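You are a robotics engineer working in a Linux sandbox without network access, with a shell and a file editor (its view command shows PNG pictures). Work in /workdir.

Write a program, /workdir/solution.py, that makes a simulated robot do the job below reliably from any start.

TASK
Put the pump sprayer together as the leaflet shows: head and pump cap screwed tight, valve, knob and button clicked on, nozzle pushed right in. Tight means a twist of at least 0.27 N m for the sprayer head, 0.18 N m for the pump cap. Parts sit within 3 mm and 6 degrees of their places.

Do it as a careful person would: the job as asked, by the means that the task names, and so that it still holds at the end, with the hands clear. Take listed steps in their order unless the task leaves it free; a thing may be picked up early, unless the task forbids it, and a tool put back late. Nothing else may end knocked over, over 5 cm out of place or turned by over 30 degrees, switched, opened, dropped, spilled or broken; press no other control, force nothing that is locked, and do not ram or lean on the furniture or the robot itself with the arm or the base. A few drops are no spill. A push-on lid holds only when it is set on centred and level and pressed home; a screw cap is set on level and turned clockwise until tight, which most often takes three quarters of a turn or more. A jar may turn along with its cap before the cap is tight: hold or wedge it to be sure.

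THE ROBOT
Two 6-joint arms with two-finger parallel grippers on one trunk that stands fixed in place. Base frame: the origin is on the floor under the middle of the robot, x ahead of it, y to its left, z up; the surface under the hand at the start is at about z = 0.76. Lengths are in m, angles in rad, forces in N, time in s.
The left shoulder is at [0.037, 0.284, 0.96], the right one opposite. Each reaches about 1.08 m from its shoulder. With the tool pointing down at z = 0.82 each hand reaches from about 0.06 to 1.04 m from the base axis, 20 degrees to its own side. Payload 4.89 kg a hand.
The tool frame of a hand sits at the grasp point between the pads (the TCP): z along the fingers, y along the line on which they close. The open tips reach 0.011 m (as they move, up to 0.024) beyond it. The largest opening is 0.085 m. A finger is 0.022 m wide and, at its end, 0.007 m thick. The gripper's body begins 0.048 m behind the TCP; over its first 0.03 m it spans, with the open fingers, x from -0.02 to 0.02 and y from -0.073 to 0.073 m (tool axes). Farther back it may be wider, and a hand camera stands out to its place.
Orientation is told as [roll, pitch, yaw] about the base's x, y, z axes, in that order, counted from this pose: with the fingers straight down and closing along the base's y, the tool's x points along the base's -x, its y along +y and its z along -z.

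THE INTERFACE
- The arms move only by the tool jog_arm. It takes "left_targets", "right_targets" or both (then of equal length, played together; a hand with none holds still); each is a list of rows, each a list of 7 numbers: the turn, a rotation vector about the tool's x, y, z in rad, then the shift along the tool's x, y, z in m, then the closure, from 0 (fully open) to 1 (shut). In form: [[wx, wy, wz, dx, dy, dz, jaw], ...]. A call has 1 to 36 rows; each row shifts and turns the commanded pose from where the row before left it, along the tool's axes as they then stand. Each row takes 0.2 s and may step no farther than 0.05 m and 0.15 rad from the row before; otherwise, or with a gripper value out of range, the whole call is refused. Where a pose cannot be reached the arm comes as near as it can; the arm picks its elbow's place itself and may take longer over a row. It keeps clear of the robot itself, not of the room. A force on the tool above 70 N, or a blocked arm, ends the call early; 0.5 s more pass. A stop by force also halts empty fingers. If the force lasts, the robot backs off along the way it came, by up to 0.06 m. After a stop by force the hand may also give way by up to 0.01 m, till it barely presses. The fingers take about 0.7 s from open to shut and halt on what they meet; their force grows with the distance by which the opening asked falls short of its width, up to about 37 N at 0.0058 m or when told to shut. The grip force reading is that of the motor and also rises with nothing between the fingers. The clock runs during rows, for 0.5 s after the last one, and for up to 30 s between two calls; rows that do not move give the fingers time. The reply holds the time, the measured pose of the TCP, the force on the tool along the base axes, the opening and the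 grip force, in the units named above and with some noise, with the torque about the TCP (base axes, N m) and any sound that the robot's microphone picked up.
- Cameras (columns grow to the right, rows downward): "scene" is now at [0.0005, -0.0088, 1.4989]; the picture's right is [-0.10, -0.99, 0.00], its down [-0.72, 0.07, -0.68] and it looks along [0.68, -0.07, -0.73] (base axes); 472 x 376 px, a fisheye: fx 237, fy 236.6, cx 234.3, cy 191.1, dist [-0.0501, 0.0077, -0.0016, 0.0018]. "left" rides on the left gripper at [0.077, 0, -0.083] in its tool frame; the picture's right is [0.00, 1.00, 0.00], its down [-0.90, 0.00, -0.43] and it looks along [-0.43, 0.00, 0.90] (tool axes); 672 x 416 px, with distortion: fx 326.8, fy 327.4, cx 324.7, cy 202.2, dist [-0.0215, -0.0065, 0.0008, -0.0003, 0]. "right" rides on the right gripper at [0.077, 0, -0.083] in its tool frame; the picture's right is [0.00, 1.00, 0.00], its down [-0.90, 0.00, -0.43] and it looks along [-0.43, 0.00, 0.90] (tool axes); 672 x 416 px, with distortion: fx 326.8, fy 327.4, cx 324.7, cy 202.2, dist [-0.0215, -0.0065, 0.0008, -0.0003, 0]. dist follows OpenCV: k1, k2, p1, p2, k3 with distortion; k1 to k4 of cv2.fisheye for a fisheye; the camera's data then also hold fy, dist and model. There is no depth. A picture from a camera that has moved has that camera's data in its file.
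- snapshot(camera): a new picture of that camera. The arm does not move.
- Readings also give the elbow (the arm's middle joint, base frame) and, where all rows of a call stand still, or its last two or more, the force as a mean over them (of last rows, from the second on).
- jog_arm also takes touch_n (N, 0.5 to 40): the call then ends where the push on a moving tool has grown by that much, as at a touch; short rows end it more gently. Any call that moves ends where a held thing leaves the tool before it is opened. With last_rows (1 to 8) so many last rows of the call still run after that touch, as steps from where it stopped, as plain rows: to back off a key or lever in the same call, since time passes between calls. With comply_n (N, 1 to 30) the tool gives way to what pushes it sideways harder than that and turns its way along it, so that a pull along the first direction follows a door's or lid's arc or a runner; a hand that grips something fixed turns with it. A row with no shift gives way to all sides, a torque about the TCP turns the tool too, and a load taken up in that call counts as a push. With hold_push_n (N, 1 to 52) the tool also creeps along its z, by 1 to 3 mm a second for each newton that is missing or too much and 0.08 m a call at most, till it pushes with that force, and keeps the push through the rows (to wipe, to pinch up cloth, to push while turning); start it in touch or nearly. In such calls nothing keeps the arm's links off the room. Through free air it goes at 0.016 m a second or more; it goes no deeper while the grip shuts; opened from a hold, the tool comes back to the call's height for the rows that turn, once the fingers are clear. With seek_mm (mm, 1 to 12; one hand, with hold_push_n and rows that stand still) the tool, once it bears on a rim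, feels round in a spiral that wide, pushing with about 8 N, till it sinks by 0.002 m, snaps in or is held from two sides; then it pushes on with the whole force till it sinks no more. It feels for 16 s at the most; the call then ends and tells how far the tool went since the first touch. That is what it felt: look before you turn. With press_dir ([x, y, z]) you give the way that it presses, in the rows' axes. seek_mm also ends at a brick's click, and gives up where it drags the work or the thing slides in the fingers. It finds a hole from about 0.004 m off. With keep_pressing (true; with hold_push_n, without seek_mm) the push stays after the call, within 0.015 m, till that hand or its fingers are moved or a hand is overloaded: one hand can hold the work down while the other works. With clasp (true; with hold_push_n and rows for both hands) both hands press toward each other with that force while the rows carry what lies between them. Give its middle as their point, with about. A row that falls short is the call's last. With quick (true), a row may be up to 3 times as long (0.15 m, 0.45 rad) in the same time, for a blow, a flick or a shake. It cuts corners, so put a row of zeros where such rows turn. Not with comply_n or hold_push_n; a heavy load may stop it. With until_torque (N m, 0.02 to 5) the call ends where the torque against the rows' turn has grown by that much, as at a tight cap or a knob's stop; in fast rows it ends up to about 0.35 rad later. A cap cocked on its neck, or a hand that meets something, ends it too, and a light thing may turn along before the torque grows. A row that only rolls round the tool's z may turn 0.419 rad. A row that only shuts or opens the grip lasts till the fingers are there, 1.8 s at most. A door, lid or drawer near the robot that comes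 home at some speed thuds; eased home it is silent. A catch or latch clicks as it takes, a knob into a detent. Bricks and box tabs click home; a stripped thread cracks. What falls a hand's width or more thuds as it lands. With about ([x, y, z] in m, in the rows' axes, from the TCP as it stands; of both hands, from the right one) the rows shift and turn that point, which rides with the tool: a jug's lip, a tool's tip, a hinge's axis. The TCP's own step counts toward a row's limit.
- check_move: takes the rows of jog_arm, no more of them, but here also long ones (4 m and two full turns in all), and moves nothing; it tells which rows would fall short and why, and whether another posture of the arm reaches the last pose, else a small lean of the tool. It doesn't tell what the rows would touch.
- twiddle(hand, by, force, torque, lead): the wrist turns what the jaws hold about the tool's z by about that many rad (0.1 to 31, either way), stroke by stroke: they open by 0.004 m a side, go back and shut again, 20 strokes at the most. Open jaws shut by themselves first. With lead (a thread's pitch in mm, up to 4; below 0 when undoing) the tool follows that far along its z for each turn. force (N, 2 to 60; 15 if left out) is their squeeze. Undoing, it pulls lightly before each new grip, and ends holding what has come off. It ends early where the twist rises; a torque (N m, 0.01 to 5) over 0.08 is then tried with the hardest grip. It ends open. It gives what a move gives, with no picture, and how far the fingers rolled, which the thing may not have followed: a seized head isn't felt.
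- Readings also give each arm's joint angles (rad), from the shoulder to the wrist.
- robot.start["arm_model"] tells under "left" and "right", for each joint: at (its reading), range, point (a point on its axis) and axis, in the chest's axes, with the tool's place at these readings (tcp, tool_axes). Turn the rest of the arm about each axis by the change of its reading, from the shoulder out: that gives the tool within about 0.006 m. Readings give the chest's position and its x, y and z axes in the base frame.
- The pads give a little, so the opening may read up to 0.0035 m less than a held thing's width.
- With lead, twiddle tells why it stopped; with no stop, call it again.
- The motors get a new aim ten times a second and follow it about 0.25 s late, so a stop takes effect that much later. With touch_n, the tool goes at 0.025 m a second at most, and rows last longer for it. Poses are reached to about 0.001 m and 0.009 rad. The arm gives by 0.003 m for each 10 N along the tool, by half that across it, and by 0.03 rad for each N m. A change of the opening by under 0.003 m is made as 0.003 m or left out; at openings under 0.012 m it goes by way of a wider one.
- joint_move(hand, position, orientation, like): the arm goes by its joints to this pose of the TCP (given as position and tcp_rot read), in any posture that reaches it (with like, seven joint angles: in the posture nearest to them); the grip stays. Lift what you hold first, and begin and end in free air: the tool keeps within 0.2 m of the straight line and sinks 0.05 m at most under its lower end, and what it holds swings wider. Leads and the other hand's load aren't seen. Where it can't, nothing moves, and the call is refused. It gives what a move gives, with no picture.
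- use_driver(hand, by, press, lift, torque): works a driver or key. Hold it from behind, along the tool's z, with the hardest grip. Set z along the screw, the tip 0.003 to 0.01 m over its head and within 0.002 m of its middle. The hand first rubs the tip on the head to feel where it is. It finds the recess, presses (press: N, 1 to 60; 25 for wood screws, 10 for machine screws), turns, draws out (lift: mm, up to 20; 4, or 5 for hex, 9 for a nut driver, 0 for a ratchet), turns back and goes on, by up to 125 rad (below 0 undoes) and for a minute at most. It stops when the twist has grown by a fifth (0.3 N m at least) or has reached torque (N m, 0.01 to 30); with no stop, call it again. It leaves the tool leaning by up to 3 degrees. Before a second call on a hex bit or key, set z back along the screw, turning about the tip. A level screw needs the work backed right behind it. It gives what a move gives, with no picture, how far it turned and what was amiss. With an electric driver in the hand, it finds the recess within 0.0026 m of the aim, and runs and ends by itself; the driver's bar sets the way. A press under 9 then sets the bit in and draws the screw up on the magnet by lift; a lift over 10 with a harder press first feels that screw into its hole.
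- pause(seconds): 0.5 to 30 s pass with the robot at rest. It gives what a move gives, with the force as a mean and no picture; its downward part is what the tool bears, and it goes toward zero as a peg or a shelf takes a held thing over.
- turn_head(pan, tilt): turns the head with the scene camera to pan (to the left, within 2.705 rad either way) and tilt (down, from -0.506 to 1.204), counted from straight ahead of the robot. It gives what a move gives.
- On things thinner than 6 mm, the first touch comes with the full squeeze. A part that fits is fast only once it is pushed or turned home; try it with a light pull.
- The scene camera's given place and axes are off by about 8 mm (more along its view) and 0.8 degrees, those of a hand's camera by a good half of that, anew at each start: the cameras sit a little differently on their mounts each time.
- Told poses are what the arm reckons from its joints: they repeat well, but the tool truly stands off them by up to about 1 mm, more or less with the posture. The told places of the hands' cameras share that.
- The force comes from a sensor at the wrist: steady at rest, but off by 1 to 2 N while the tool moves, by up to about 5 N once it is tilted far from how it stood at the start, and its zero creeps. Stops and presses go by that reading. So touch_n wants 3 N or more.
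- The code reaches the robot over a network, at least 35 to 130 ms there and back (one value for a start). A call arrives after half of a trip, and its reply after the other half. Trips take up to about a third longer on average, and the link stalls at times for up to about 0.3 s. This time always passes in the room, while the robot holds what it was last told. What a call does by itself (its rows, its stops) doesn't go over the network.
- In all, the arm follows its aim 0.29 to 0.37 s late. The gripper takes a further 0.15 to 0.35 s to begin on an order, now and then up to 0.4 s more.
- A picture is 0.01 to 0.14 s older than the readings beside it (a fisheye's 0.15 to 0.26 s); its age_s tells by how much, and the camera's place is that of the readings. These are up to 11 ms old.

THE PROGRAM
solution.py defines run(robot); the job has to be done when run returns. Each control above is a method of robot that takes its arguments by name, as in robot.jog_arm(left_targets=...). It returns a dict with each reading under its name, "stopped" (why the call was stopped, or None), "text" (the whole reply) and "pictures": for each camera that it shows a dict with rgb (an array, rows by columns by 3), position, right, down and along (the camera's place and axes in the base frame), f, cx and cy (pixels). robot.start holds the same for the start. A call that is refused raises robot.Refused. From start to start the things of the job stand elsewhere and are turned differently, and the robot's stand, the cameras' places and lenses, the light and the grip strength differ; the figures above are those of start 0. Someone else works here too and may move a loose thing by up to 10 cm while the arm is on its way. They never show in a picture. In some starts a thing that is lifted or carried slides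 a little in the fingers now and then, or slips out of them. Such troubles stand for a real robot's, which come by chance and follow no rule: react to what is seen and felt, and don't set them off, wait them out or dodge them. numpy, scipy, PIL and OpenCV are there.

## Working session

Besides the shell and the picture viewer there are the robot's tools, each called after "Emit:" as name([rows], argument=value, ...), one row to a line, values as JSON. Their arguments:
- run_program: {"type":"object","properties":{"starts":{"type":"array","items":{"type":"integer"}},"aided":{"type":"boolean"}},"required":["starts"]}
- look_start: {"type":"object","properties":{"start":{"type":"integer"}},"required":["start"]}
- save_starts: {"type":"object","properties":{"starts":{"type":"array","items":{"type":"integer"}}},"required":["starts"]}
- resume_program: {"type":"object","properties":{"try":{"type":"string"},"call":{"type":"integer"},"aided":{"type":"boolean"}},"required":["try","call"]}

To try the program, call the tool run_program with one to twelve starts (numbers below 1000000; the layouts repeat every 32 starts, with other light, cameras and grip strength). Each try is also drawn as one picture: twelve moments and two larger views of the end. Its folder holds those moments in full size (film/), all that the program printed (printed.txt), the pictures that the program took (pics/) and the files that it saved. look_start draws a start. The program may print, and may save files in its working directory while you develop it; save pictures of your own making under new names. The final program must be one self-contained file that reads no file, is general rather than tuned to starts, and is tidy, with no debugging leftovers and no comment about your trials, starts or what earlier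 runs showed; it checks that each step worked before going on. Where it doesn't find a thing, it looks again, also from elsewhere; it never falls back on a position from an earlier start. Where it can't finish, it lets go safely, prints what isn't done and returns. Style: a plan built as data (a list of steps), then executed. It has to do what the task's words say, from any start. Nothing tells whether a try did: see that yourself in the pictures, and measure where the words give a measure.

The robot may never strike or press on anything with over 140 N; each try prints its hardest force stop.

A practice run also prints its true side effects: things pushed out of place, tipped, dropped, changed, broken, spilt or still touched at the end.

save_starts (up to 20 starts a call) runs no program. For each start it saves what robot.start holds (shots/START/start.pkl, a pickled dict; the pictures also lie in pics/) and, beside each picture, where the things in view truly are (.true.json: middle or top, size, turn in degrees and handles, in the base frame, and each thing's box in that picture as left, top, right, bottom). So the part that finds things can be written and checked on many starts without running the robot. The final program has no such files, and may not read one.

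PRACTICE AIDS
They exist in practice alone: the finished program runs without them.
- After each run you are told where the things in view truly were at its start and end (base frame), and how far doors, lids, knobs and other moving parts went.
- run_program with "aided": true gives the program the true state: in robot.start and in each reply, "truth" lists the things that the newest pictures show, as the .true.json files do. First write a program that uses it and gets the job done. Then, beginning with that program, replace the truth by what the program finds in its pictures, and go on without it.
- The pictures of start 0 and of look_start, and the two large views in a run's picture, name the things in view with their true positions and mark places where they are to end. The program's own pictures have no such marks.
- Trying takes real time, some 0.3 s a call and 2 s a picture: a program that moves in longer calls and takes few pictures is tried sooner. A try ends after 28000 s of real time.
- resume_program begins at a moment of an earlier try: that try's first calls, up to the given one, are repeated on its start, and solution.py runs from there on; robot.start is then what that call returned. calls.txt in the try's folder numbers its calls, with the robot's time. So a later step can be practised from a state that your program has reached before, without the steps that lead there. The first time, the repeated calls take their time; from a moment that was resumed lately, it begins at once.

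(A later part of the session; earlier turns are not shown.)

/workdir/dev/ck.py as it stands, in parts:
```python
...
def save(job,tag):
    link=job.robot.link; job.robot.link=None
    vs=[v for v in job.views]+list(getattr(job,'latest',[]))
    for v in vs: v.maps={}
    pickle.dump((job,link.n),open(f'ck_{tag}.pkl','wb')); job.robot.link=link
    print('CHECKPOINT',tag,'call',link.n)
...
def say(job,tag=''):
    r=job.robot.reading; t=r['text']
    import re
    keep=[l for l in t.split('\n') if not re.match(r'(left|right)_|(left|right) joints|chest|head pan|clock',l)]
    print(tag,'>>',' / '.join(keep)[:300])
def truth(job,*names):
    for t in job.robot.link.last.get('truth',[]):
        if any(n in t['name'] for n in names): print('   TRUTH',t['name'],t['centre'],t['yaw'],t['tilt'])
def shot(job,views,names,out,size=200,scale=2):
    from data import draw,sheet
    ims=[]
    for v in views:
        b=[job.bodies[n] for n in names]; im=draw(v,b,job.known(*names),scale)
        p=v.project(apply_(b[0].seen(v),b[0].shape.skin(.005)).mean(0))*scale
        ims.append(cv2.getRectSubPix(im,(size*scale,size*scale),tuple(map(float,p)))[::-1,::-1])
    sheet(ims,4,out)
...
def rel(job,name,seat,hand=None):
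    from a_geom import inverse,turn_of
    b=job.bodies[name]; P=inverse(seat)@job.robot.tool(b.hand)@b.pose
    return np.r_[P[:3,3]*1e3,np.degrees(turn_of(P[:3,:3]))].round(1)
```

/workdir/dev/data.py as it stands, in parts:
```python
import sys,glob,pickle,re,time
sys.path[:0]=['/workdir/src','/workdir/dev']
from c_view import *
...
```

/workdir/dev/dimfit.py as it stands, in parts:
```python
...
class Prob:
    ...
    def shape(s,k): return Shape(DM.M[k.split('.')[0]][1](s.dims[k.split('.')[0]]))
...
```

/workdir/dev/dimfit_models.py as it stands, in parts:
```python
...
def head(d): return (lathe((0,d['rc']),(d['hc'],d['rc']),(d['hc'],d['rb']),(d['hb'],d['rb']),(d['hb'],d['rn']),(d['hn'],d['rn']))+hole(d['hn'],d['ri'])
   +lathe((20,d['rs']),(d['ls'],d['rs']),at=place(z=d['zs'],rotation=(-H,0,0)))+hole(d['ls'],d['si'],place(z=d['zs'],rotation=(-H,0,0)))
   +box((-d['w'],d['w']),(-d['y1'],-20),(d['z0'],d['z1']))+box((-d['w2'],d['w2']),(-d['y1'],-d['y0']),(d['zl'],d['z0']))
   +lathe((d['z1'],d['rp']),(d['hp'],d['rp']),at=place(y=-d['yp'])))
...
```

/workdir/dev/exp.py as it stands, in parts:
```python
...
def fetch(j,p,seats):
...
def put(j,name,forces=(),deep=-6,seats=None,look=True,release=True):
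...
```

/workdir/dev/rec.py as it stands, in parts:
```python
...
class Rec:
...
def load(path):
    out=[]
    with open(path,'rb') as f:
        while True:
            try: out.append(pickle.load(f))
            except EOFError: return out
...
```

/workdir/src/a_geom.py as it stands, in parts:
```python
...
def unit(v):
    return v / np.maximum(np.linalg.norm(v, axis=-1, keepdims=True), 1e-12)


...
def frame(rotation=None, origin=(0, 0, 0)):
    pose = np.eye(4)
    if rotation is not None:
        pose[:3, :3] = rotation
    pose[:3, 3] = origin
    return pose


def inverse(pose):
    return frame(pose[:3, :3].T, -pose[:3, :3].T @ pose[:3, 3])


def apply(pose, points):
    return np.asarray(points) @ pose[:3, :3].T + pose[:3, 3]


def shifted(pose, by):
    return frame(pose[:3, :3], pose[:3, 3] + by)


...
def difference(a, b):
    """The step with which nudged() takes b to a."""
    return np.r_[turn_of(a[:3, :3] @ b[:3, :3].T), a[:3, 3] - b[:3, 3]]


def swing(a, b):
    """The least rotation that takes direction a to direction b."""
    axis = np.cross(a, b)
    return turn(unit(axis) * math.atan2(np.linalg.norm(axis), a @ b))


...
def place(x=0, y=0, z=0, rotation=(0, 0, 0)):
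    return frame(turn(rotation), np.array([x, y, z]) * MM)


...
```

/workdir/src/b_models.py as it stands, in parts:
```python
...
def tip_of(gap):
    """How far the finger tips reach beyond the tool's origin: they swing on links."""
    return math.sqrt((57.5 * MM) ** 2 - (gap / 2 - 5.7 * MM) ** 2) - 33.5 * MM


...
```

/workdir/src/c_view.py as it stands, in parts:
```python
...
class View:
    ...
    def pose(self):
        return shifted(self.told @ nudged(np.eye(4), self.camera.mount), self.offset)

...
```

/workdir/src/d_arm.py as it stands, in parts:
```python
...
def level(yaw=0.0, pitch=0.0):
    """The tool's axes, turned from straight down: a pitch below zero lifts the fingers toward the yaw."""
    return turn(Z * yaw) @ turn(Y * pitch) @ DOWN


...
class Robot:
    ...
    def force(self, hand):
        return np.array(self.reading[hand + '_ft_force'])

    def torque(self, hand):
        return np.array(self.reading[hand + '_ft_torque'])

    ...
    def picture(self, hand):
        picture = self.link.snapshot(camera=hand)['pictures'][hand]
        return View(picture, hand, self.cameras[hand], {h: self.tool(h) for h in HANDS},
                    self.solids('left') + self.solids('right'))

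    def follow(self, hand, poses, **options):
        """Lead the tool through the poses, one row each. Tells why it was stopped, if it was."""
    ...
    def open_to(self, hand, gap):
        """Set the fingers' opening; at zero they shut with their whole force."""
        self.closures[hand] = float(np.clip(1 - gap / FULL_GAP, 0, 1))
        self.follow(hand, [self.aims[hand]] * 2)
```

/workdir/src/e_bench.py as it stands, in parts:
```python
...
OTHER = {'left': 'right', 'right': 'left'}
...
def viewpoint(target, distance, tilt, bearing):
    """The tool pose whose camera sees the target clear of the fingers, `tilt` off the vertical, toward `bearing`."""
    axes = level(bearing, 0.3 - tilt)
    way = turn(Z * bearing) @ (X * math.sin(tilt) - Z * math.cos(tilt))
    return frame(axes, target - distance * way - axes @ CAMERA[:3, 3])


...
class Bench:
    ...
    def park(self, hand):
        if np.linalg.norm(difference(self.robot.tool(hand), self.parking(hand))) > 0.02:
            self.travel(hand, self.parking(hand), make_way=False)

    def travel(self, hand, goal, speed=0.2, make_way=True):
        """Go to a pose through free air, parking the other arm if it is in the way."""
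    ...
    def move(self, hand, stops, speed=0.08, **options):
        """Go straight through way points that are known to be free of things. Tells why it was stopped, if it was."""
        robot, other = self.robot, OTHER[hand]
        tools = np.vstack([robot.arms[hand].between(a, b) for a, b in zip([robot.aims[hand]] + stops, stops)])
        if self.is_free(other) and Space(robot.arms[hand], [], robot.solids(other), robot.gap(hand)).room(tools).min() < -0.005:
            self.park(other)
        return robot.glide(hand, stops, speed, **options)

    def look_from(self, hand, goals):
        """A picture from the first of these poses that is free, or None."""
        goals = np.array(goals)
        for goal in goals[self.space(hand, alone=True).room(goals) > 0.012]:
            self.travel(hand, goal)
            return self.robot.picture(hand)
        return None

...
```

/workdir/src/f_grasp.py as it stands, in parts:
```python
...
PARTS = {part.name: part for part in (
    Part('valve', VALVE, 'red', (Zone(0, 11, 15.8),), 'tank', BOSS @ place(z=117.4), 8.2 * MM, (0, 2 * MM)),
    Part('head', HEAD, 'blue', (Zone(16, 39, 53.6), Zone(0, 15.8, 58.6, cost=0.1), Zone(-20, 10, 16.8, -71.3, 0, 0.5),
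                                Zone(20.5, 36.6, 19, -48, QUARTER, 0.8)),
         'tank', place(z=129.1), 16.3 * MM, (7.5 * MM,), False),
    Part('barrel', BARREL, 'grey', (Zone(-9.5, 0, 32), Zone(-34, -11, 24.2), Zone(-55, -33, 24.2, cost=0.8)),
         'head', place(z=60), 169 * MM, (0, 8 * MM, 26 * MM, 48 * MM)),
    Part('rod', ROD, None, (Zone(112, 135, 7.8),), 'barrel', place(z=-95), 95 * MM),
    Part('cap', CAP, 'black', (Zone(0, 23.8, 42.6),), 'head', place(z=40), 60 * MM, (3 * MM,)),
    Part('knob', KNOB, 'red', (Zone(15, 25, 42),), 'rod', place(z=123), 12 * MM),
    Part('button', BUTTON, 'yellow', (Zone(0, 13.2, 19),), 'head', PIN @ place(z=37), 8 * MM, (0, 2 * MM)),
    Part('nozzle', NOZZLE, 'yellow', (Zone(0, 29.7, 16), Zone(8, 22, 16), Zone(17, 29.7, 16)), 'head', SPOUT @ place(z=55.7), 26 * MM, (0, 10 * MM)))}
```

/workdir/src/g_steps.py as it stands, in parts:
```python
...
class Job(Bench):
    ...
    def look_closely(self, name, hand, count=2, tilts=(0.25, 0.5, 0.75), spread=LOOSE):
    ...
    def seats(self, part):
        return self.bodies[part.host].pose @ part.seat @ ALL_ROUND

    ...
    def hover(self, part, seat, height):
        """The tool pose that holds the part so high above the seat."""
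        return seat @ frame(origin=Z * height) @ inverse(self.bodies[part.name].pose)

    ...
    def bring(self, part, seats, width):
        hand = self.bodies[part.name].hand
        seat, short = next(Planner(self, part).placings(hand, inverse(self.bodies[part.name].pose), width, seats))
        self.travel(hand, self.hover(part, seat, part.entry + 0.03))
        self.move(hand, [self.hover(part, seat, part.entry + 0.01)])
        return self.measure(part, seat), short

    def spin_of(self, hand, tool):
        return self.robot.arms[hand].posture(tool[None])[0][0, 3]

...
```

Emit:
resume_program(try="019_start32", call=286, aided=true)

```text
start 32: the program ran to its end; ended at 657 s after 49 calls; force stops 0; side effects: none; picture: runs/021_start32/film.png
truly, at the start (base frame, m): pump barrel middle [0.651, 0.325, 0.78], turned 88.0 degrees; piston rod middle [0.695, 0.26, 0.835], turned -90.0 degrees; spray nozzle middle [0.584, 0.232, 0.786], turned 180.0 degrees; relief valve middle [0.566, 0.075, 0.776], turned -17.0 degrees; sprayer head middle [0.707, -0.381, 0.794], turned -78.0 degrees; pump cap middle [0.546, -0.234, 0.78], turned 132.0 degrees; pump knob middle [0.516, -0.357, 0.783], turned -155.0 degrees; thumb button middle [0.524, 0.129, 0.775], turned -136.0 degrees; sprayer tank middle [0.68, -0.05, 0.84], turned -90.0 degrees; sprayer leaflet middle [0.937, -0.413, 0.893], turned -93.0 degrees; sprayer board middle [0.635, -0.05, 0.816], turned -90.0 degrees
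truly, at the end (base frame, m): piston rod middle [0.681, -0.05, 0.93], turned -118.0 degrees; spray nozzle middle [0.584, 0.233, 0.786], turned -180.0 degrees; relief valve middle [0.64, -0.049, 0.888], turned -179.0 degrees; sprayer head middle [0.674, -0.06, 0.902], turned -122.0 degrees; pump cap middle [0.68, -0.05, 0.952], turned 117.0 degrees; pump knob middle [0.516, -0.357, 0.783], turned -155.0 degrees; thumb button middle [0.524, 0.129, 0.775], turned -136.0 degrees; sprayer tank middle [0.68, -0.05, 0.84], turned -91.0 degrees; sprayer board middle [0.635, -0.05, 0.816], turned -90.0 degrees; microfibre cloth middle [0.928, -0.001, 0.775], its own corners [[0.872, 0.062, 0.768], [0.869, 0.053, 0.774], [0.861, 0.051, 0.78], [0.877, 0.062, 0.785]], 28% lying open; tray middle [0.963, -0.035, 0.772], turned -90.0 degrees; spray head middle [1.077, 0.026, 0.89], turned -178.0 degrees; spray bottle middle [1.079, 0.026, 0.853], turned -178.0 degrees; trigger middle [1.119, 0.028, 0.956], turned to -0.0 degrees (shut 0.0, open 22.0)
truly, parts that move: trigger turns from 0 (shut) to 22 (open) degrees: -0 at the start, -0 to -0 on the way, -0 at the end
tool in head [[-0.58 -0.81 -0.01  0.  ]
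 [-0.81  0.58 -0.06  0.  ]
 [ 0.06 -0.03 -1.    0.08]
 [ 0.    0.    0.    1.  ]] 0.06318111080640196
gap 0.0428 0.02
total 23 z 49.3 tq 0.040 f 6.2 None
total 46 z 49.2 tq 0.050 f 4.0 None
total 69 z 49.3 tq 0.030 f 3.8 None
total 91 z 49.1 tq 0.040 f 5.9 None
total 114 z 48.9 tq 0.040 f 3.5 None
total 137 z 48.9 tq 0.020 f 5.6 None
total 160 z 48.7 tq 0.040 f 5.9 None
total 183 z 48.5 tq 0.030 f 4.1 None
total 206 z 48.1 tq 0.030 f 4.0 None
total 229 z 47.9 tq 0.050 f 3.4 None
total 252 z 47.7 tq 0.040 f 3.7 None
total 275 z 47.6 tq 0.040 f 3.9 None
total 298 z 47.2 tq 0.050 f 4.3 None
total 321 z 47.1 tq 0.040 f 3.5 None
gap 0.0428 0.0
total 344 z 46.9 tq 0.050 f 4.0 None
total 366 z 46.7 tq 0.080 f 4.9 None
total 389 z 46.5 tq 0.030 f 4.0 None
total 412 z 46.3 tq 0.050 f 3.9 None
total 435 z 46.2 tq 0.060 f 4.8 None
total 458 z 46.0 tq 0.050 f 4.7 None
total 481 z 45.8 tq 0.060 f 6.0 None
total 504 z 45.6 tq 0.030 f 5.5 None
total 527 z 45.4 tq 0.050 f 3.9 None
total 550 z 45.2 tq 0.060 f 5.9 None
total 573 z 45.0 tq 0.050 f 3.5 None
total 596 z 44.8 tq 0.040 f 4.3 None
total 618 z 44.6 tq 0.040 f 6.2 None
total 641 z 44.3 tq 0.050 f 3.9 None
gap 0.0428 0.04
total 664 z 44.0 tq 0.010 f 3.9 None
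total 687 z 43.8 tq 0.020 f 3.8 None
total 710 z 43.7 tq 0.010 f 3.8 None
total 726 z 43.6 tq -0.350 f 0.8 stopped in row 5 (right hand): the torque grew by the amount asked; the commanded pose is now the measured one
CHECKPOINT cap_near call 329
total 728 tq 0.150 f 0.4 [('sprayer head', -121.0, 0.902), ('pump cap', 119.0, 0.952)] False
total 731 tq 0.420 f 0.4 [('sprayer head', -122.0, 0.902), ('pump cap', 117.0, 0.952)] False
   TRUTH piston rod [0.681, -0.05, 0.93] -118.0 0
   TRUTH sprayer head [0.674, -0.06, 0.902] -122.0 0
   TRUTH pump cap [0.68, -0.05, 0.952] 117.0 0
```

```bash
cd /workdir && sed -i "s/'head', place(z=60), 169/'head', place(z=60.5), 169/; s/'head', place(z=40), 60 \* MM, (3 \* MM,)/'head', place(z=43.5), 60 * MM, (6.2 * MM,)/" src/f_grasp.py && cat > solution.py <<'EOF'
import sys,time
sys.path[:0]=['/workdir/src','/workdir/dev']
from exp import *
from rec import Rec
def run(link):
    j=load(Rec(link,most=200),'/workdir/runs/021_start32/ck_cap_near.pkl'); r=j.robot
    h='right'; head=j.bodies['head']
    for k in range(2): r.follow(h,[r.aims[h]@place(rotation=Z*.045)]*3); print(r.torque(h))
    r.open_to(h,.056); j.move(h,[r.aims[h]@place(z=-70)])
    j.bodies['cap'].pose=head.pose@place(z=43.5)
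    j.bodies['rod'].pose=head.pose@place(z=-34.5)
    save(j,'cap')
    put(j,'knob',(5,10,15,20,25,30,35,40),deep=-6)
    put(j,'button',(5,10,15,20,25,30,35,40),deep=-6)
EOF
```

```text
(no output)
```

Emit:
resume_program(try="021_start32", call=329, aided=true)

```text
start 32: the program ran to its end; ended at 782 s after 71 calls; force stops 0; side effects: none; picture: runs/022_start32/film.png
truly, at the start (base frame, m): pump barrel middle [0.651, 0.325, 0.78], turned 88.0 degrees; piston rod middle [0.695, 0.26, 0.835], turned -90.0 degrees; spray nozzle middle [0.584, 0.232, 0.786], turned 180.0 degrees; relief valve middle [0.566, 0.075, 0.776], turned -17.0 degrees; sprayer head middle [0.707, -0.381, 0.794], turned -78.0 degrees; pump cap middle [0.546, -0.234, 0.78], turned 132.0 degrees; pump knob middle [0.516, -0.357, 0.783], turned -155.0 degrees; thumb button middle [0.524, 0.129, 0.775], turned -136.0 degrees; sprayer tank middle [0.68, -0.05, 0.84], turned -90.0 degrees; sprayer leaflet middle [0.937, -0.413, 0.893], turned -93.0 degrees; sprayer board middle [0.635, -0.05, 0.816], turned -90.0 degrees
truly, at the end (base frame, m): piston rod middle [0.681, -0.051, 0.93], turned -117.0 degrees; spray nozzle middle [0.584, 0.233, 0.786], turned -180.0 degrees; relief valve middle [0.641, -0.05, 0.888], turned -178.0 degrees; sprayer head middle [0.675, -0.06, 0.902], turned -120.0 degrees; pump cap middle [0.681, -0.05, 0.952], turned 119.0 degrees; pump knob middle [0.681, -0.051, 1.001], turned -114.0 degrees; thumb button middle [0.653, -0.097, 0.942], turned -130.0 degrees; sprayer tank middle [0.681, -0.05, 0.84], turned -90.0 degrees; sprayer board middle [0.635, -0.05, 0.816], turned -90.0 degrees; microfibre cloth middle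 [0.928, -0.001, 0.775], its own corners [[0.872, 0.062, 0.768], [0.869, 0.053, 0.774], [0.861, 0.051, 0.78], [0.877, 0.062, 0.785]], 28% lying open; tray middle [0.963, -0.035, 0.772], turned -90.0 degrees
truly, parts that move: trigger turns from 0 (shut) to 22 (open) degrees: -0 at the start, -0 to -0 on the way, -0 at the end; nozzle turns from 0 (shut) to 90 (open) degrees: 0 at the start, 0 to 0 on the way, 0 at the end
.76, 343), (0.69, 60)] [-25.5   20.56   0.28   0.86  -0.26  -0.61] [-0.44 -0.26  0.02 -0.27  0.31 -0.01] [array([ 0.01, -0.02, -0.  ]), array([-0.06,  0.12, -0.15]), array([-0.29,  0.23, -0.09])]
short 0
CHECKPOINT knob_hover call 351
 >> stopped in row 4 (right hand): the force on the tool changed by as much as was asked; the commanded pose now lies on the row's line, as far along as the tool got
[-0.1 -0.1  2.   0.2  0.  -0.1] [0.2 0.5 1.5]
5 >> 
[-0.3 -0.   1.8  0.2  0.  -0.1] [0.  0.4 4.2] [-0.02  0.13  0.04]
10 >> 
[ 0.2  0.2  1.2  0.3 -0.1 -0.1] [-0.1  0.5 10.3] [-0.08  0.12  0.02]
15 >> 
[ 0.5  0.8  0.9  0.4 -0.2 -0.1] [-0.5  0.1 13.7] [0.01 0.03 0.03]
20 >> heard: snap
[ 0.3  0.8  0.1  0.4 -0.1 -0.1] [-1.4  0.2 19.8] [-0.09  0.11  0.02]
   TRUTH pump knob [0.681, -0.05, 1.0] -115.0 2
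   TRUTH sprayer tank [0.68, -0.05, 0.84] -91.0 0
 >> 
   TRUTH pump knob [0.681, -0.05, 1.001] -115.0 0
   TRUTH sprayer tank [0.68, -0.05, 0.84] -91.0 0
0.8063995154991926 [  0.55  -0.34 123.22] [  0.01   0.47 -30.12]
CHECKPOINT knob call 366
===== button
0.8564972712138886
pick button right share 0.87 [ -7.61 -72.1    0.96  -1.39   0.44   0.28] opening 0.037
 down None [ 1.83  2.74 -0.24  0.82 -1.   -0.19]
 gap 0.0188 0.019 [ 0.1 -0.2  0.7]
 up None 0.0188 in hand 0.78 64 [ 6.07 10.09 -0.04 -2.32 -0.35  2.79]
 measure 3 [(0.71, 139), (0.82, 990)] [  -0.13 -150.11   -0.18    1.59    0.03   -3.14] [ -3.27   1.97 -20.58   0.44   0.08  -0.31] [array([-0.24, -0.64, -0.15]), array([-0.01,  0.27, -0.07]), array([ 0.1 ,  0.41, -0.05])]
short 0
CHECKPOINT button_hover call 384
 >> stopped in row 3 (right hand): the force on the tool changed by as much as was asked; the commanded pose now lies on the row's line, as far along as the tool got
[-0.2 -0.   4.3  0.1  0.2  0. ] [-0.4 -0.3  1.4]
5 >> 
[-0.2 -0.   4.1  0.1  0.2  0. ] [-0.8 -0.5  4.4] [ 0.01 -0.03  0.02]
10 >> 
[-0.3  0.1  3.9  0.2  0.3  0. ] [-1.4 -0.7  8.9] [-0.03  0.    0.03]
15 >> 
[-0.5  0.   3.6  0.2  0.3 -0.1] [-2.3 -1.4 14.9] [-0.03  0.07  0.02]
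20 >> 
[-0.3  0.3  2.5  0.2  0.3 -0.1] [-3.2 -1.5 19.1] [-0.07  0.08  0.02]
25 >> heard: snap
[-0.4  0.2  1.5  0.3  0.3 -0.1] [-4.3 -1.9 25.6] [-0.15  0.16  0.02]
   TRUTH thumb button [0.653, -0.097, 0.942] -130.0 1
   TRUTH sprayer tank [0.681, -0.05, 0.84] -91.0 0
 >> 
   TRUTH thumb button [0.653, -0.097, 0.942] -130.0 0
   TRUTH sprayer tank [0.681, -0.05, 0.84] -90.0 0
0.8295080233218012 [  1.14 -55.92  38.83] [   1.18   -1.31 -151.29]
CHECKPOINT button call 400
```

```bash
cd /workdir; P=runs/022_start32 && head -8 $P/printed.txt | cut -c1-200; python -c "
import cv2,numpy as np
c=lambda f,n,s:np.hstack([cv2.resize(cv2.imread('$P/'+f)[(S:=cv2.imread('$P/'+f).shape[0])//2-s:S//2+s,k*S+S//2-s:k*S+S//2+s],(300,300),interpolation=cv2.INTER_CUBIC) for k in range(n)])
cv2.imwrite('/tmp/m.png',np.vstack([np.hstack([c('knob1.png',3,150),c('knob2.png',2,100)]),np.hstack([c('button1.png',3,100),c('button2.png',2,70)])]))"
```

```text
[-0.04 -0.01  0.13]
[-0.04  0.04  0.46]
CHECKPOINT cap call 333
===== knob
0.8541555214862074
pick knob right share 0.91 [-1.07  3.73 -0.84  0.11  0.15  0.24] opening 0.06
 down None [-2.18 -0.94 -0.68  0.43  0.57 -0.23]
 gap 0.0416 0.042 [0.3 0.5 0.5]
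```

View /tmp/m.png

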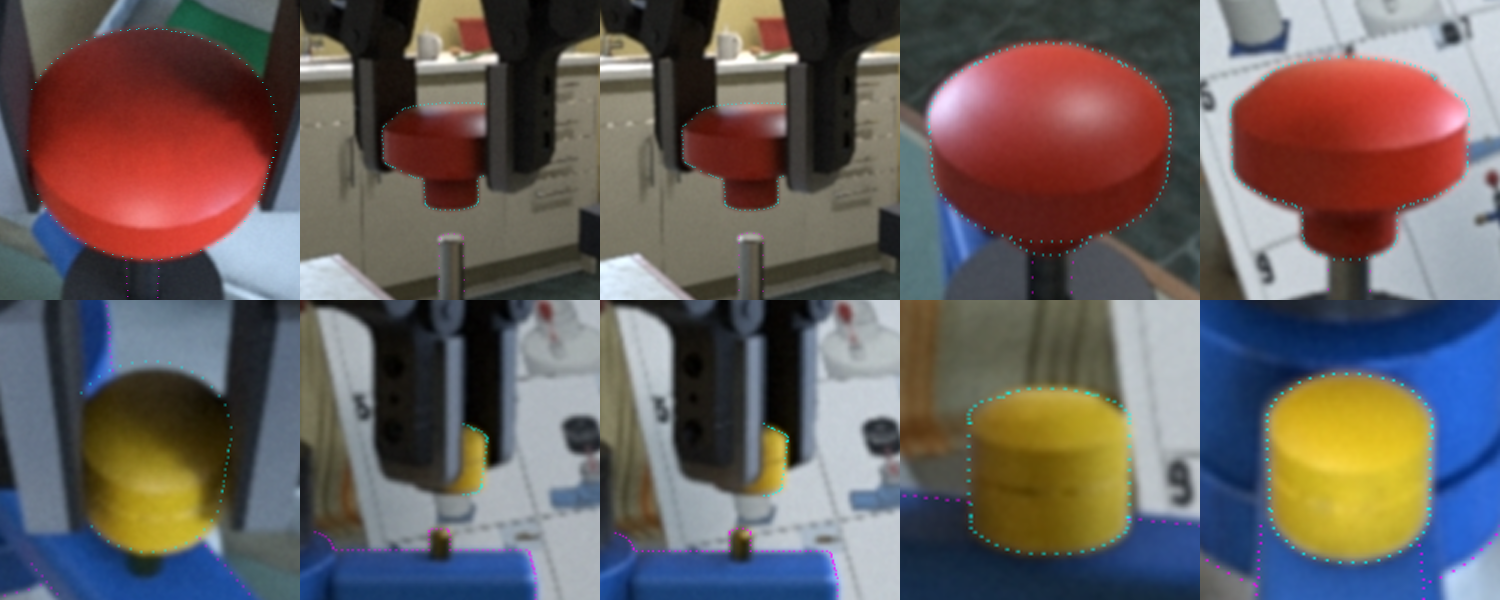

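```bash
cd /workdir && sed -i "s/PIN @ place(z=37)/PIN @ place(z=38)/" src/f_grasp.py && cat > solution.py <<'EOF'
import sys,time
sys.path[:0]=['/workdir/src','/workdir/dev']
from exp import *
from rec import Rec
def run(link):
    j=load(Rec(link,most=200),'/workdir/runs/022_start32/ck_button.pkl'); r=j.robot
    head=j.bodies['head']; name='nozzle'; p=PARTS[name]
    g=fetch(j,p,j.seats(p)); h=g.hand; o=OTHER[h]; print(h,g.tool.round(3))
    seat,short=j.bring(p,j.seats(p),g.width); shot(j,j.latest,[name,p.host],name+'1.png',260,2); print('short',short)
    save(j,'nozzle_hover')
    tools=[head.pose@place(y=-75,z=8+tip_of(.019)*1e3)@frame(level(a)) for a in (QUARTER,-QUARTER)]
    tool=min(tools,key=lambda t:abs(j.spin_of(o,t)))
    r.closures[o]=1-.04/FULL_GAP
    j.travel(o,shifted(tool,Z*.06)); j.move(o,[tool],touch_n=8); r.open_to(o,0); print('held',r.gap(o),r.force(o)); j.holding.add(o)
    j.move(h,[j.hover(p,seat,p.entry+4*MM)])
    st=j.move(h,[j.hover(p,seat,-4*MM)],touch_n=6); say(j); print(rel(j,name,seat),r.force(h),r.force(o))
    d=(-seat[:3,2]@r.tool(h)[:3,:3]).tolist()
    for f in (5,10,15,20,25,30):
        st=r.follow(h,[r.aims[h]]*8,hold_push_n=f,press_dir=d); say(j,f); print(rel(j,name,seat),r.force(h),r.force(o),r.tool(o)[:3,3]*1e3)
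        r.picture(h); truth(j,name)
        if 'heard' in r.reading['text']: break
    b=j.bodies[name]; b.hand=None; b.pose=seat
    r.open_to(h,g.width+.012); say(j); j.move(h,[r.aims[h]@place(z=-50)]); 
    r.open_to(o,.04); j.move(o,[r.aims[o]@place(z=-60)]); j.holding.clear()
    views,m=j.look_closely(name,h,2,tilts=(.5,.9,1.2),spread=(.03,.03,.03,.003,.01,.003)); print(m.share,(inverse(head.pose)@b.pose)[:3,3]*1e3)
    shot(j,views,[name,p.host],name+'2.png',200,2); truth(j,'nozzle','sprayer head')
    save(j,'nozzle')
EOF
```

```text
(no output)
```

Emit:
resume_program(try="022_start32", call=400, aided=true)

```text
start 32: the program ran to its end; ended at 865 s after 42 calls; force stops 0; side effects: none; picture: runs/023_start32/film.png
truly, at the start (base frame, m): pump barrel middle [0.651, 0.325, 0.78], turned 88.0 degrees; piston rod middle [0.695, 0.26, 0.835], turned -90.0 degrees; spray nozzle middle [0.584, 0.232, 0.786], turned 180.0 degrees; relief valve middle [0.566, 0.075, 0.776], turned -17.0 degrees; sprayer head middle [0.707, -0.381, 0.794], turned -78.0 degrees; pump cap middle [0.546, -0.234, 0.78], turned 132.0 degrees; pump knob middle [0.516, -0.357, 0.783], turned -155.0 degrees; thumb button middle [0.524, 0.129, 0.775], turned -136.0 degrees; sprayer tank middle [0.68, -0.05, 0.84], turned -90.0 degrees; sprayer leaflet middle [0.937, -0.413, 0.893], turned -93.0 degrees; sprayer board middle [0.635, -0.05, 0.816], turned -90.0 degrees
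truly, at the end (base frame, m): piston rod middle [0.68, -0.05, 0.93], turned -117.0 degrees; spray nozzle middle [0.712, 0.005, 0.925], turned 142.0 degrees; relief valve middle [0.64, -0.049, 0.888], turned -177.0 degrees; sprayer head middle [0.674, -0.06, 0.902], turned -120.0 degrees; pump cap middle [0.68, -0.049, 0.952], turned 119.0 degrees; pump knob middle [0.68, -0.05, 1.001], turned -114.0 degrees; thumb button middle [0.653, -0.097, 0.942], turned -129.0 degrees; sprayer tank middle [0.68, -0.049, 0.84], turned -90.0 degrees; sprayer board middle [0.635, -0.05, 0.816], turned -90.0 degrees; microfibre cloth middle [0.928, -0.001, 0.775], its own corners [[0.872, 0.062, 0.768], [0.869, 0.053, 0.774], [0.861, 0.051, 0.78], [0.877, 0.062, 0.785]], 28% lying open; tray middle [0.963, -0.035, 0.772], turned -90.0 degrees; spray bottle middle [1.079, 0.026, 0.853], turned -178.0 degrees; sprayer leaflet middle [0.937, -0.413, 0.893], turned -93.0 degrees
truly, parts that move: trigger turns from 0 (shut) to 22 (open) degrees: -0 at the start, -0 to -0 on the way, -0 at the end; nozzle turns from 0 (shut) to 90 (open) degrees: 0 at the start, 0 to 0 on the way, 0 at the end
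0.7956787736650753
pick nozzle left share 0.79 [ 5.63  0.06 -0.19 -0.03  0.06 -0.09] opening 0.034
 down None [ 0.56 -0.07 -2.26  0.04 -0.21 -0.01]
 gap 0.0156 0.016 [-1.3  2.8 -1.7]
 up None 0.0156 in hand 0.87 78 [ 0.34 14.5  -0.35 -0.62 -0.04  0.45]
left [[-0.   -1.   -0.    0.58]
 [-0.7   0.   -0.71  0.25]
 [ 0.71  0.   -0.7   0.8 ]
 [ 0.    0.    0.    1.  ]]
 measure 3 [(0.73, 225), (0.77, 769)] [-2.61 -3.74  2.66 -0.02  0.23 -0.06] [-0.32  0.44 17.35  0.41 -0.14 -0.13] [array([ 0.08,  0.21, -0.3 ]), array([-0.14, -0.4 ,  0.32]), array([-0.09, -0.31,  0.24])]
short 0
CHECKPOINT nozzle_hover call 417
held 0.022 [-0.4 -0.1  0.5]
 >> stopped in row 5 (left hand): the force on the tool changed by as much as was asked; the commanded pose now lies on the row's line, as far along as the tool got
[ 0.3 -0.1  0.1  0.  -0.  -0. ] [-1.8  3.  -3.1] [-0.1 -1.2  0.6]
5 >> 
[ 0.5 -0.2 -0.3  0.2 -0.  -0. ] [ 0.4  7.2 -2.6] [-1.1 -3.6  0.5] [ 643.3 -115.1  929.4]
   TRUTH spray nozzle [0.713, 0.003, 0.926] 151.0 90
10 >> 
[ 0.5 -0.3 -0.9  0.3 -0.1 -0.1] [ 2.2  9.6 -3.6] [-1.9 -5.6  0.6] [ 642.8 -116.   929.7]
   TRUTH spray nozzle [0.713, 0.003, 0.926] 152.0 90
15 >> 
[ 0.3 -1.2 -2.2  0.5 -0.  -0.1] [ 5.7 13.8 -1.8] [-4.1 -8.8  1.3] [ 642.2 -116.6  929.7]
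   TRUTH spray nozzle [0.712, 0.002, 0.927] 152.0 89
20 >> 
[ 0.7 -1.5 -3.3  0.8 -0.1 -0.1] [ 7.3 18.9  0.6] [ -5.4 -11.9   1.3] [ 642.1 -117.6  929.4]
   TRUTH spray nozzle [0.712, 0.001, 0.928] 154.0 89
25 >> 
[ 0.6 -2.3 -4.3  1.1 -0.2 -0.2] [11.  21.9  0. ] [ -7.6 -14.6   2. ] [ 641.1 -118.5  929.4]
   TRUTH spray nozzle [0.711, 0.0, 0.928] 156.0 89
30 >> 
[  0.9  -2.3 -10.1   1.1  -0.3  -0.2] [ 9.9 24.4 -0.5] [ -8.  -16.9   1.4] [ 641.1 -119.2  929.4]
   TRUTH spray nozzle [0.711, -0.001, 0.929] 157.0 89
 >> 
0.7341509355545103 [-1.68 56.22 28.91]
   TRUTH spray nozzle [0.712, 0.005, 0.925] 142.0 92
   TRUTH sprayer head [0.674, -0.06, 0.902] -120.0 0
CHECKPOINT nozzle call 442
```

```bash
cd /workdir && P=runs/023_start32 && python -c "
import cv2,numpy as np
c=lambda f,n,s:np.hstack([cv2.resize(cv2.imread('$P/'+f)[(S:=cv2.imread('$P/'+f).shape[0])//2-s:S//2+s,k*S+S//2-s:k*S+S//2+s],(330,330),interpolation=cv2.INTER_CUBIC) for k in range(n)])
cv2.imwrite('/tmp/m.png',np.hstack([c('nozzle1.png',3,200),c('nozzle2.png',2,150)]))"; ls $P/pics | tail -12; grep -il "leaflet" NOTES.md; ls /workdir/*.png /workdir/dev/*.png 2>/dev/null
```

```text
478_left.json
478_left.png
480_left.json
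480_left.png
482_left.json
482_left.png
484_left.json
484_left.png
491_left.json
491_left.png
493_left.json
493_left.png
NOTES.md
```

View /tmp/m.png

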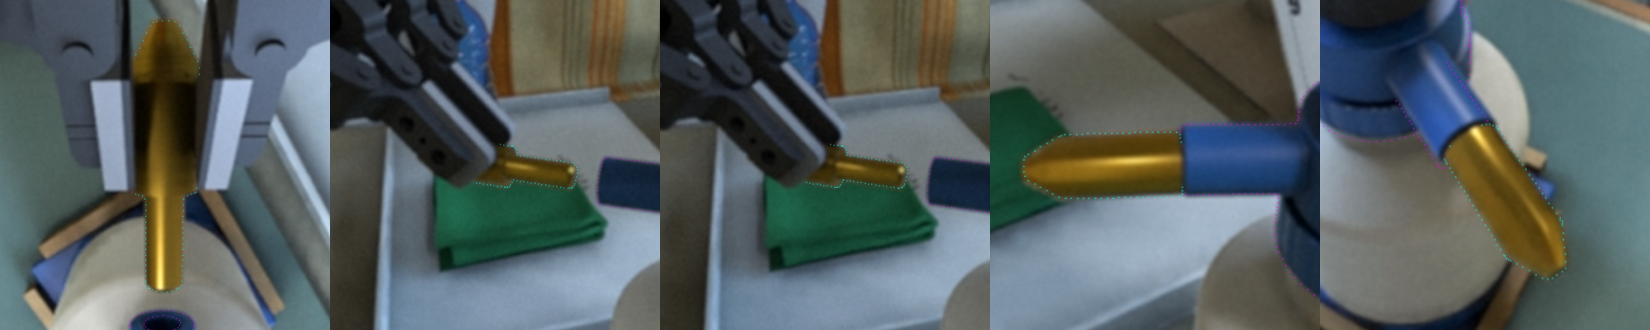

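```bash
cd /workdir; cat > solution.py <<'EOF'
import sys,time
sys.path[:0]=['/workdir/src','/workdir/dev']
from exp import *
from rec import Rec
def run(link):
    j=load(Rec(link,most=200),'/workdir/runs/023_start32/ck_nozzle_hover.pkl'); r=j.robot
    head=j.bodies['head']; name='nozzle'; p=PARTS[name]; h='left'; o='right'
    seat=min(j.seats(p),key=lambda s:np.linalg.norm(difference(j.hover(p,s,.036),r.tool(h))))
    tools=[head.pose@place(y=-75,z=8+tip_of(.019)*1e3)@frame(level(a)) for a in (QUARTER,-QUARTER)]
    tool=min(tools,key=lambda t:abs(j.spin_of(o,t)))
    r.closures[o]=1-.04/FULL_GAP
    j.travel(o,shifted(tool,Z*.06)); j.move(o,[tool],touch_n=8); r.open_to(o,0); print('held',r.gap(o),r.force(o)); j.holding.add(o)
    j.move(h,[j.hover(p,seat,p.entry+4*MM)]); f0=r.force(h); f1=r.force(o); a=seat[:3,2]
    def tell(t): print(t,rel(j,name,seat)[:3],'%.1f %.1f'%((r.force(h)-f0)@a,(r.force(o)-f1)@a),'heard' in r.reading['text'])
    for d in (20,12,6,3,1,-1,-3,2,6,12,3,0):
        j.move(h,[j.hover(p,seat,d*MM)],speed=.02); tell(d)
    b=j.bodies[name]; b.hand=None; b.pose=seat
    r.open_to(h,.03); j.move(h,[r.aims[h]@place(z=-50)]); r.picture(h); truth(j,name)
    r.open_to(h,0)
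    t=r.tool(h); tip=apply(t,(0,0,tip_of(0)))
    axes=swing(t[:3,2],unit(-a-.3*Z))@t[:3,:3]
    at=lambda d: frame(axes,apply(seat,(0,0,(39+d)*MM))-axes@(Z*tip_of(0)))
    j.travel(h,at(30)); f0=r.force(h); print(j.move(h,[at(6),at(-6)],touch_n=5)); 
    for f in (10,20,30,40):
        r.follow(h,[r.aims[h]]*8,hold_push_n=f,press_dir=(-a@axes).tolist()); say(j,f)
        print((inverse(seat)@r.tool(h)@place(z=tip_of(0)*1e3))[:3,3]*1e3,'%.1f %.1f'%((r.force(h)-f0)@a,(r.force(o)-f1)@a)); r.picture(h); truth(j,name,'sprayer head')
        if abs((r.force(o)-f1)@a)<.5*f: break
    j.move(h,[at(30)]); r.open_to(o,.04); j.move(o,[r.aims[o]@place(z=-60)]); r.picture(h); truth(j,name,'sprayer head')
    board=j.bodies['leaflet'].pose
    j.holding.clear(); j.park(h)
    v=j.look_from(o,[viewpoint(apply(board,(.06,0,.14)),d,1.0,0) for d in (.3,.35,.4)])
    cv2.imwrite('leaflet.png',v.rgb[::-1,::-1,::-1].astype(np.uint8))
EOF
```

```text
(no output)
```

Emit:
resume_program(try="023_start32", call=417, aided=true)

```text
start 32: the program ran to its end; ended at 874 s after 31 calls; force stops 0; side effects: none; picture: runs/024_start32/film.png
truly, at the start (base frame, m): pump barrel middle [0.651, 0.325, 0.78], turned 88.0 degrees; piston rod middle [0.695, 0.26, 0.835], turned -90.0 degrees; spray nozzle middle [0.584, 0.232, 0.786], turned 180.0 degrees; relief valve middle [0.566, 0.075, 0.776], turned -17.0 degrees; sprayer head middle [0.707, -0.381, 0.794], turned -78.0 degrees; pump cap middle [0.546, -0.234, 0.78], turned 132.0 degrees; pump knob middle [0.516, -0.357, 0.783], turned -155.0 degrees; thumb button middle [0.524, 0.129, 0.775], turned -136.0 degrees; sprayer tank middle [0.68, -0.05, 0.84], turned -90.0 degrees; sprayer leaflet middle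 [0.937, -0.413, 0.893], turned -93.0 degrees; sprayer board middle [0.635, -0.05, 0.816], turned -90.0 degrees
truly, at the end (base frame, m): piston rod middle [0.681, -0.051, 0.93], turned -117.0 degrees; spray nozzle middle [0.712, 0.005, 0.925], turned 142.0 degrees; relief valve middle [0.641, -0.05, 0.888], turned -178.0 degrees; sprayer head middle [0.675, -0.06, 0.902], turned -120.0 degrees; pump cap middle [0.681, -0.05, 0.952], turned 119.0 degrees; pump knob middle [0.681, -0.051, 1.001], turned -114.0 degrees; sprayer leaflet middle [0.937, -0.413, 0.893], turned -93.0 degrees; sprayer tank middle [0.681, -0.05, 0.84], turned -90.0 degrees
truly, parts that move: trigger turns from 0 (shut) to 22 (open) degrees: -0 at the start, -0 to -0 on the way, -0 at the end; nozzle turns from 0 (shut) to 90 (open) degrees: 0 at the start, 0 to 0 on the way, 0 at the end
held 0.022 [0.1 0.2 0.7]
20 [-0.   0.1 19.8] 0.6 -0.3 False
12 [ 0.2  0.3 12.3] 0.6 -0.5 False
6 [ 0.3 -0.1  6.5] 0.8 -0.7 False
3 [0.3 0.1 2.7] 1.3 -1.0 False
1 [0.5 0.2 0.9] 1.2 -1.0 False
-1 [0.1 0.1 0.1] 3.2 -2.2 False
-3 [ 0.5 -0.1 -0.7] 6.3 -4.6 False
2 [-0.6 -0.1  0.2] 2.1 -3.9 False
6 [-0.3 -0.   5.3] 0.6 -1.8 False
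12 [-0.2  0.1 11.8] 0.2 -0.9 False
3 [-0.1  0.3  2.9] 1.4 -0.2 False
0 [0.2 0.3 0.7] 2.9 -1.3 False
   TRUTH spray nozzle [0.713, 0.005, 0.925] 142.0 92
stopped in row 7 (left hand): the force on the tool changed by as much as was asked; the commanded pose now lies on the row's line, as far along as the tool got
10 >> 
[-0.53 -0.28 38.31] 7.7 -4.8
   TRUTH spray nozzle [0.712, 0.004, 0.925] 144.0 92
   TRUTH sprayer head [0.674, -0.061, 0.902] -120.0 0
   TRUTH spray nozzle [0.712, 0.005, 0.925] 142.0 92
   TRUTH sprayer head [0.675, -0.06, 0.902] -120.0 0
```

View /workdir/runs/024_start32/leaflet.png

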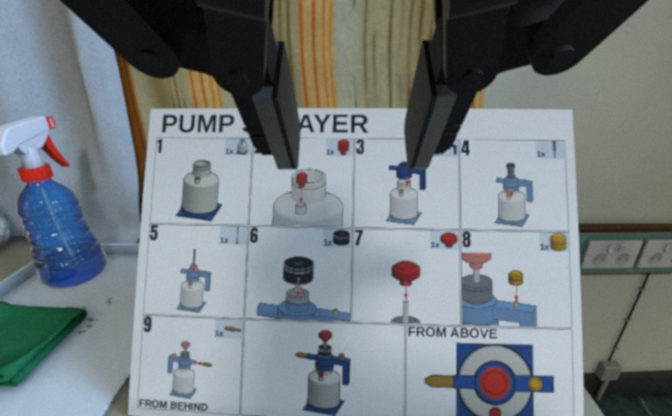

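```bash
cd /workdir; cat dev/data.py dev/t_plan.py dev/t_find.py; ls /tmp/found*.pkl; python -c "
import pickle
s=pickle.load(open('shots/0/start.pkl','rb')); print(s.keys())"; cat shots/0/pics/*scene.true.json | head -c 900
```

```text
import sys,glob,pickle,re,time
sys.path[:0]=['/workdir/src','/workdir/dev']
from c_view import *
np.set_printoptions(precision=2,suppress=True,linewidth=200)
FILES={int(re.search(r'start(\d+)',f).group(1)):f for f in sorted(glob.glob('/workdir/runs/*/survey.pkl'))}
def load(s):
    views,board,T,start=pickle.load(open(FILES[s],'rb'))
    for v in views: v.rgb=v.rgb.astype(np.float32); v.maps={}; v.robot_solids=[q for q in v.robot_solids if np.linalg.norm(q.pose[:3,3]-v.told[:3,3])>.02]
    return views,board,T,start
def draw(view,bodies,others=(),scale=1):
    im=cv2.resize(view.rgb[...,::-1].astype(np.uint8),None,fx=scale,fy=scale,interpolation=cv2.INTER_CUBIC)
    for b in bodies:
        _,px,_,_=outline(view,b,view.hiders([o for o in (*bodies,*others) if o is not b]))
        for p in px:
            q=np.round((p+.5)*scale-.5).astype(int)
            im[q[1],q[0]]=(255,0,255) if b.colour in('blue','black',None,'grey') else (255,255,0)
    return im
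def sheet(ims,cols,out):
    h=max(i.shape[0] for i in ims);w=max(i.shape[1] for i in ims)
    M=np.zeros(((len(ims)+cols-1)//cols*h,cols*w,3),np.uint8)
    for k,i in enumerate(ims): M[k//cols*h:k//cols*h+i.shape[0],k%cols*w:k%cols*w+i.shape[1]]=i
    cv2.imwrite(out,M)

def calibrated(s):
    import os
    f=f'/tmp/cal{s}.pkl'
    views,pose,T,start=load(s)
    board=Body(BOARD,pose); tank=Body(TANK,pose@TANK_PLACE)
    if os.path.exists(f):
        board.pose,tank.pose,offs,mounts=pickle.load(open(f,'rb'))
        for v,o,m in zip(views,offs,mounts): v.offset=o; v.camera.mount=m
    else:
        flat=[.002,.002,.03,.01,.01,.0005]
        fit(views,[(board,flat)],[tank],(20,14,10),slack=3*MM)
        tank.pose=board.pose@TANK_PLACE
        for v in views: v.offset*=0
        fit(views,[(board,flat),(tank,[.001,.001,.02,.003,.003,.0005])],[],(12,8,5,3,2,2),calibrate=True,slack=.3*MM)
        pickle.dump((board.pose,tank.pose,[v.offset for v in views],[v.camera.mount for v in views]),open(f,'wb'))
    return views,board,tank,T
from t_find import *
from f_grasp import *
class L: pass
N={'sprayer head':'head','pump knob':'knob','thumb button':'button','relief valve':'valve','pump cap':'cap','pump barrel':'barrel'}
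def bench_of(s):
    views,board,tank,T=calibrated(s); l=L(); l.start=load(s)[3]
    b=Bench(Robot(l)); F=pickle.load(open(f'/tmp/found{s}.pkl','rb'))
    b.bodies.update(board=board,tank=tank,room=Body(ROOM,board.pose),leaflet=Body(LEAFLET,F['leaflet']),rod=Body(ROD,board.pose@ROD_PLACE),nozzle=Body(NOZZLE,board.pose@NOZZLE_PLACE,'yellow'))
    for k,n in N.items(): b.bodies[n]=Body(PARTS[n].shape,F[k],PARTS[n].colour)
    return b
if __name__=='__main__':
  for s in ([int(a) for a in sys.argv[1:]] or sorted(FILES)):
    b=bench_of(s); line=f'{s} '; t0=time.time()
    for n,p in PARTS.items():
        t=time.time(); seats=b.bodies[p.host].pose@p.seat@spun(np.radians(np.arange(0,360,15)))
        pl=Planner(b,p); g=pl.choose(seats)
        if g is None: line+=f'| {n[:3]} NONE {time.time()-t:.0f}s '
        else:
            own=inverse(b.bodies[n].pose)@g.tool
            line+=f'| {n[:3]} {g.hand[0]} w{g.width*1e3:.0f}+{(g.opening-g.width)*1e3:.0f} b{np.degrees(np.arccos(-own[2,2])):.0f} c{pl.cost:.1f}{" X" if len(g.after)>1 else ""} '
        b.bodies[n].pose=seats[0]
    print(line,'%.0fs'%(time.time()-t0),flush=True)
from data import *
P={'sprayer head':(HEAD,'blue'),'pump knob':(KNOB,'red'),'thumb button':(BUTTON,'yellow'),'relief valve':(VALVE,'red'),'pump cap':(CAP,'black'),'pump barrel':(BARREL,'grey')}
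def tints(views,board,tank):
    rng=np.random.default_rng(0)
    for h in HANDS:
        al=[]
        for v in views:
            if v.hand!=h: continue
            g=apply(board.pose,np.c_[rng.uniform(-.12,.12,600),rng.uniform(-.37,.37,600),np.full(600,1e-3)])
            al.append(sample(v.tint(),v.project(g[v.sees(g,v.hiders([board,tank]))]))); cam=v.camera
        cam.board_tint=np.median(np.vstack(al),0)
def centre(b):
    sk=b.shape.skin(3*MM); return apply(b.pose,(sk.min(0)+sk.max(0))/2)
if __name__=='__main__':
  for s in ([int(a) for a in sys.argv[1:]] or sorted(FILES)):
    views,board,tank,T=calibrated(s); tints(views,board,tank); rng=np.random.default_rng(1)
    rod=Body(ROD,board.pose@ROD_PLACE); noz=Body(NOZZLE,board.pose@NOZZLE_PLACE,'yellow')
    others=[board,tank,rod,noz,Body(ROOM,board.pose)]; o=board.pose[:3,3]; line=f'{s} '; t=time.time(); out={}
    tr=[]
    for x in range(135,216,16):
        b=Body(LEAFLET,board.pose@place(x,-360,-8))
        tr.append((fit(views,[(b,[.003,.003,.1,.02,.02,.001])],others,(14,10,6,4,2),.01*MM)[0].share,b))
    sc,b=max(tr,key=lambda p:p[0]); others.append(b); out['leaflet']=b.pose
    line+='lea %.2f %s %.0f'%(sc,np.round((apply(b.pose,(.0965,0,0))-T['sprayer leaflet']['centre'])[:2]*1e3),np.degrees(turn_of(b.pose[:3,:3])[2])-90-T['sprayer leaflet']['yaw'])
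    for n,(sh,c) in P.items():
        r=search(views,sh,c,others,o[:2]-(.2,.5),o[:2]+(.24,.5),(.760,.768),rng)
        if r[0] is None: line+=f'| {n.split()[1][:3]} NONE '; continue
        b,m=r; others.append(b); out[n]=b.pose
        e=np.linalg.norm(centre(b)-T[n]['centre'])*1e3; tilt=np.degrees(np.arccos(b.pose[2,2]))
        line+=f"| {n.split()[1][:3]} {m.share:.2f} {e:.1f} {tilt:.0f}/{T[n]['tilt']}{' BAD' if e>3 or abs(tilt-T[n]['tilt'])>8 else ''} "
    print(line,'%.0fs'%(time.time()-t),flush=True)
    pickle.dump(out,open(f'/tmp/found{s}.pkl','wb'))
    if len(sys.argv)==2: sheet([draw(views[i],others[2:],others[:2])[::-1,::-1] for i in (2,3,7,8)],2,'/tmp/m.png')
/tmp/found32.pkl
/tmp/found33.pkl
/tmp/found34.pkl
/tmp/found35.pkl
/tmp/found36.pkl
/tmp/found37.pkl
/tmp/found38.pkl
/tmp/found39.pkl
/tmp/found40.pkl
/tmp/found41.pkl
/tmp/found42.pkl
/tmp/found43.pkl
/tmp/found44.pkl
/tmp/found45.pkl
/tmp/found46.pkl
/tmp/found47.pkl
/tmp/found48.pkl
/tmp/found49.pkl
/tmp/found50.pkl
/tmp/found52.pkl
/tmp/found53.pkl
/tmp/found56.pkl
/tmp/found58.pkl
/tmp/found59.pkl
/tmp/found62.pkl
/tmp/found63.pkl
dict_keys(['stopped', 'text', 'clock', 'left_position', 'left_tcp_rot', 'left_ft_force', 'left_ft_torque', 'left_finger_gap', 'left_finger_force', 'left_joint angles', 'left_elbow', 'right_position', 'right_tcp_rot', 'right_ft_force', 'right_ft_torque', 'right_finger_gap', 'right_finger_force', 'right_joint angles', 'right_elbow', 'chest position', 'chest axes', 'head pan, tilt', 'pictures', 'arm_model'])
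{"time_s": 0.0, "things": [{"name": "pump barrel", "centre": [0.651, 0.325, 0.78], "size": [0.032, 0.03, 0.18], "yaw": 88.0, "tilt": 88, "foot_top_z": [0.762, 0.799], "box": [135, 179, 148, 214]}, {"name": "piston rod", "centre": [0.695, 0.26, 0.835], "size": [0.019, 0.019, 0.135], "yaw": -90.0, "tilt": 0, "foot_top_z": [0.768, 0.903]}, {"name": "spray nozzle", "centre": [0.584, 0.232, 0.786], "size": [0.016, 0.016, 0.065], "yaw": 180.0, "tilt": 90, "foot_top_z": [0.776, 0.795], "box": [150, 205, 167, 210]}, {"name": "relief valve", "centre": [0.566, 0.075, 0.776], "size": [0.016, 0.016, 0.021], "yaw": -17.0, "tilt": 90, "foot_top_z": [0.768, 0.784]}, {"name": "sprayer head", "centre": [0.707, -0.381, 0.794], "size": [0.136, 0.059, 0.094], "yaw": -78.0, "tilt": 93, "foot_top_z": [0.744, 0.844], "box": [290, 166, 315, 185]}, {"name": "pump cap", "centre": [0.546, -0.234, 0.78], "size": [0
```

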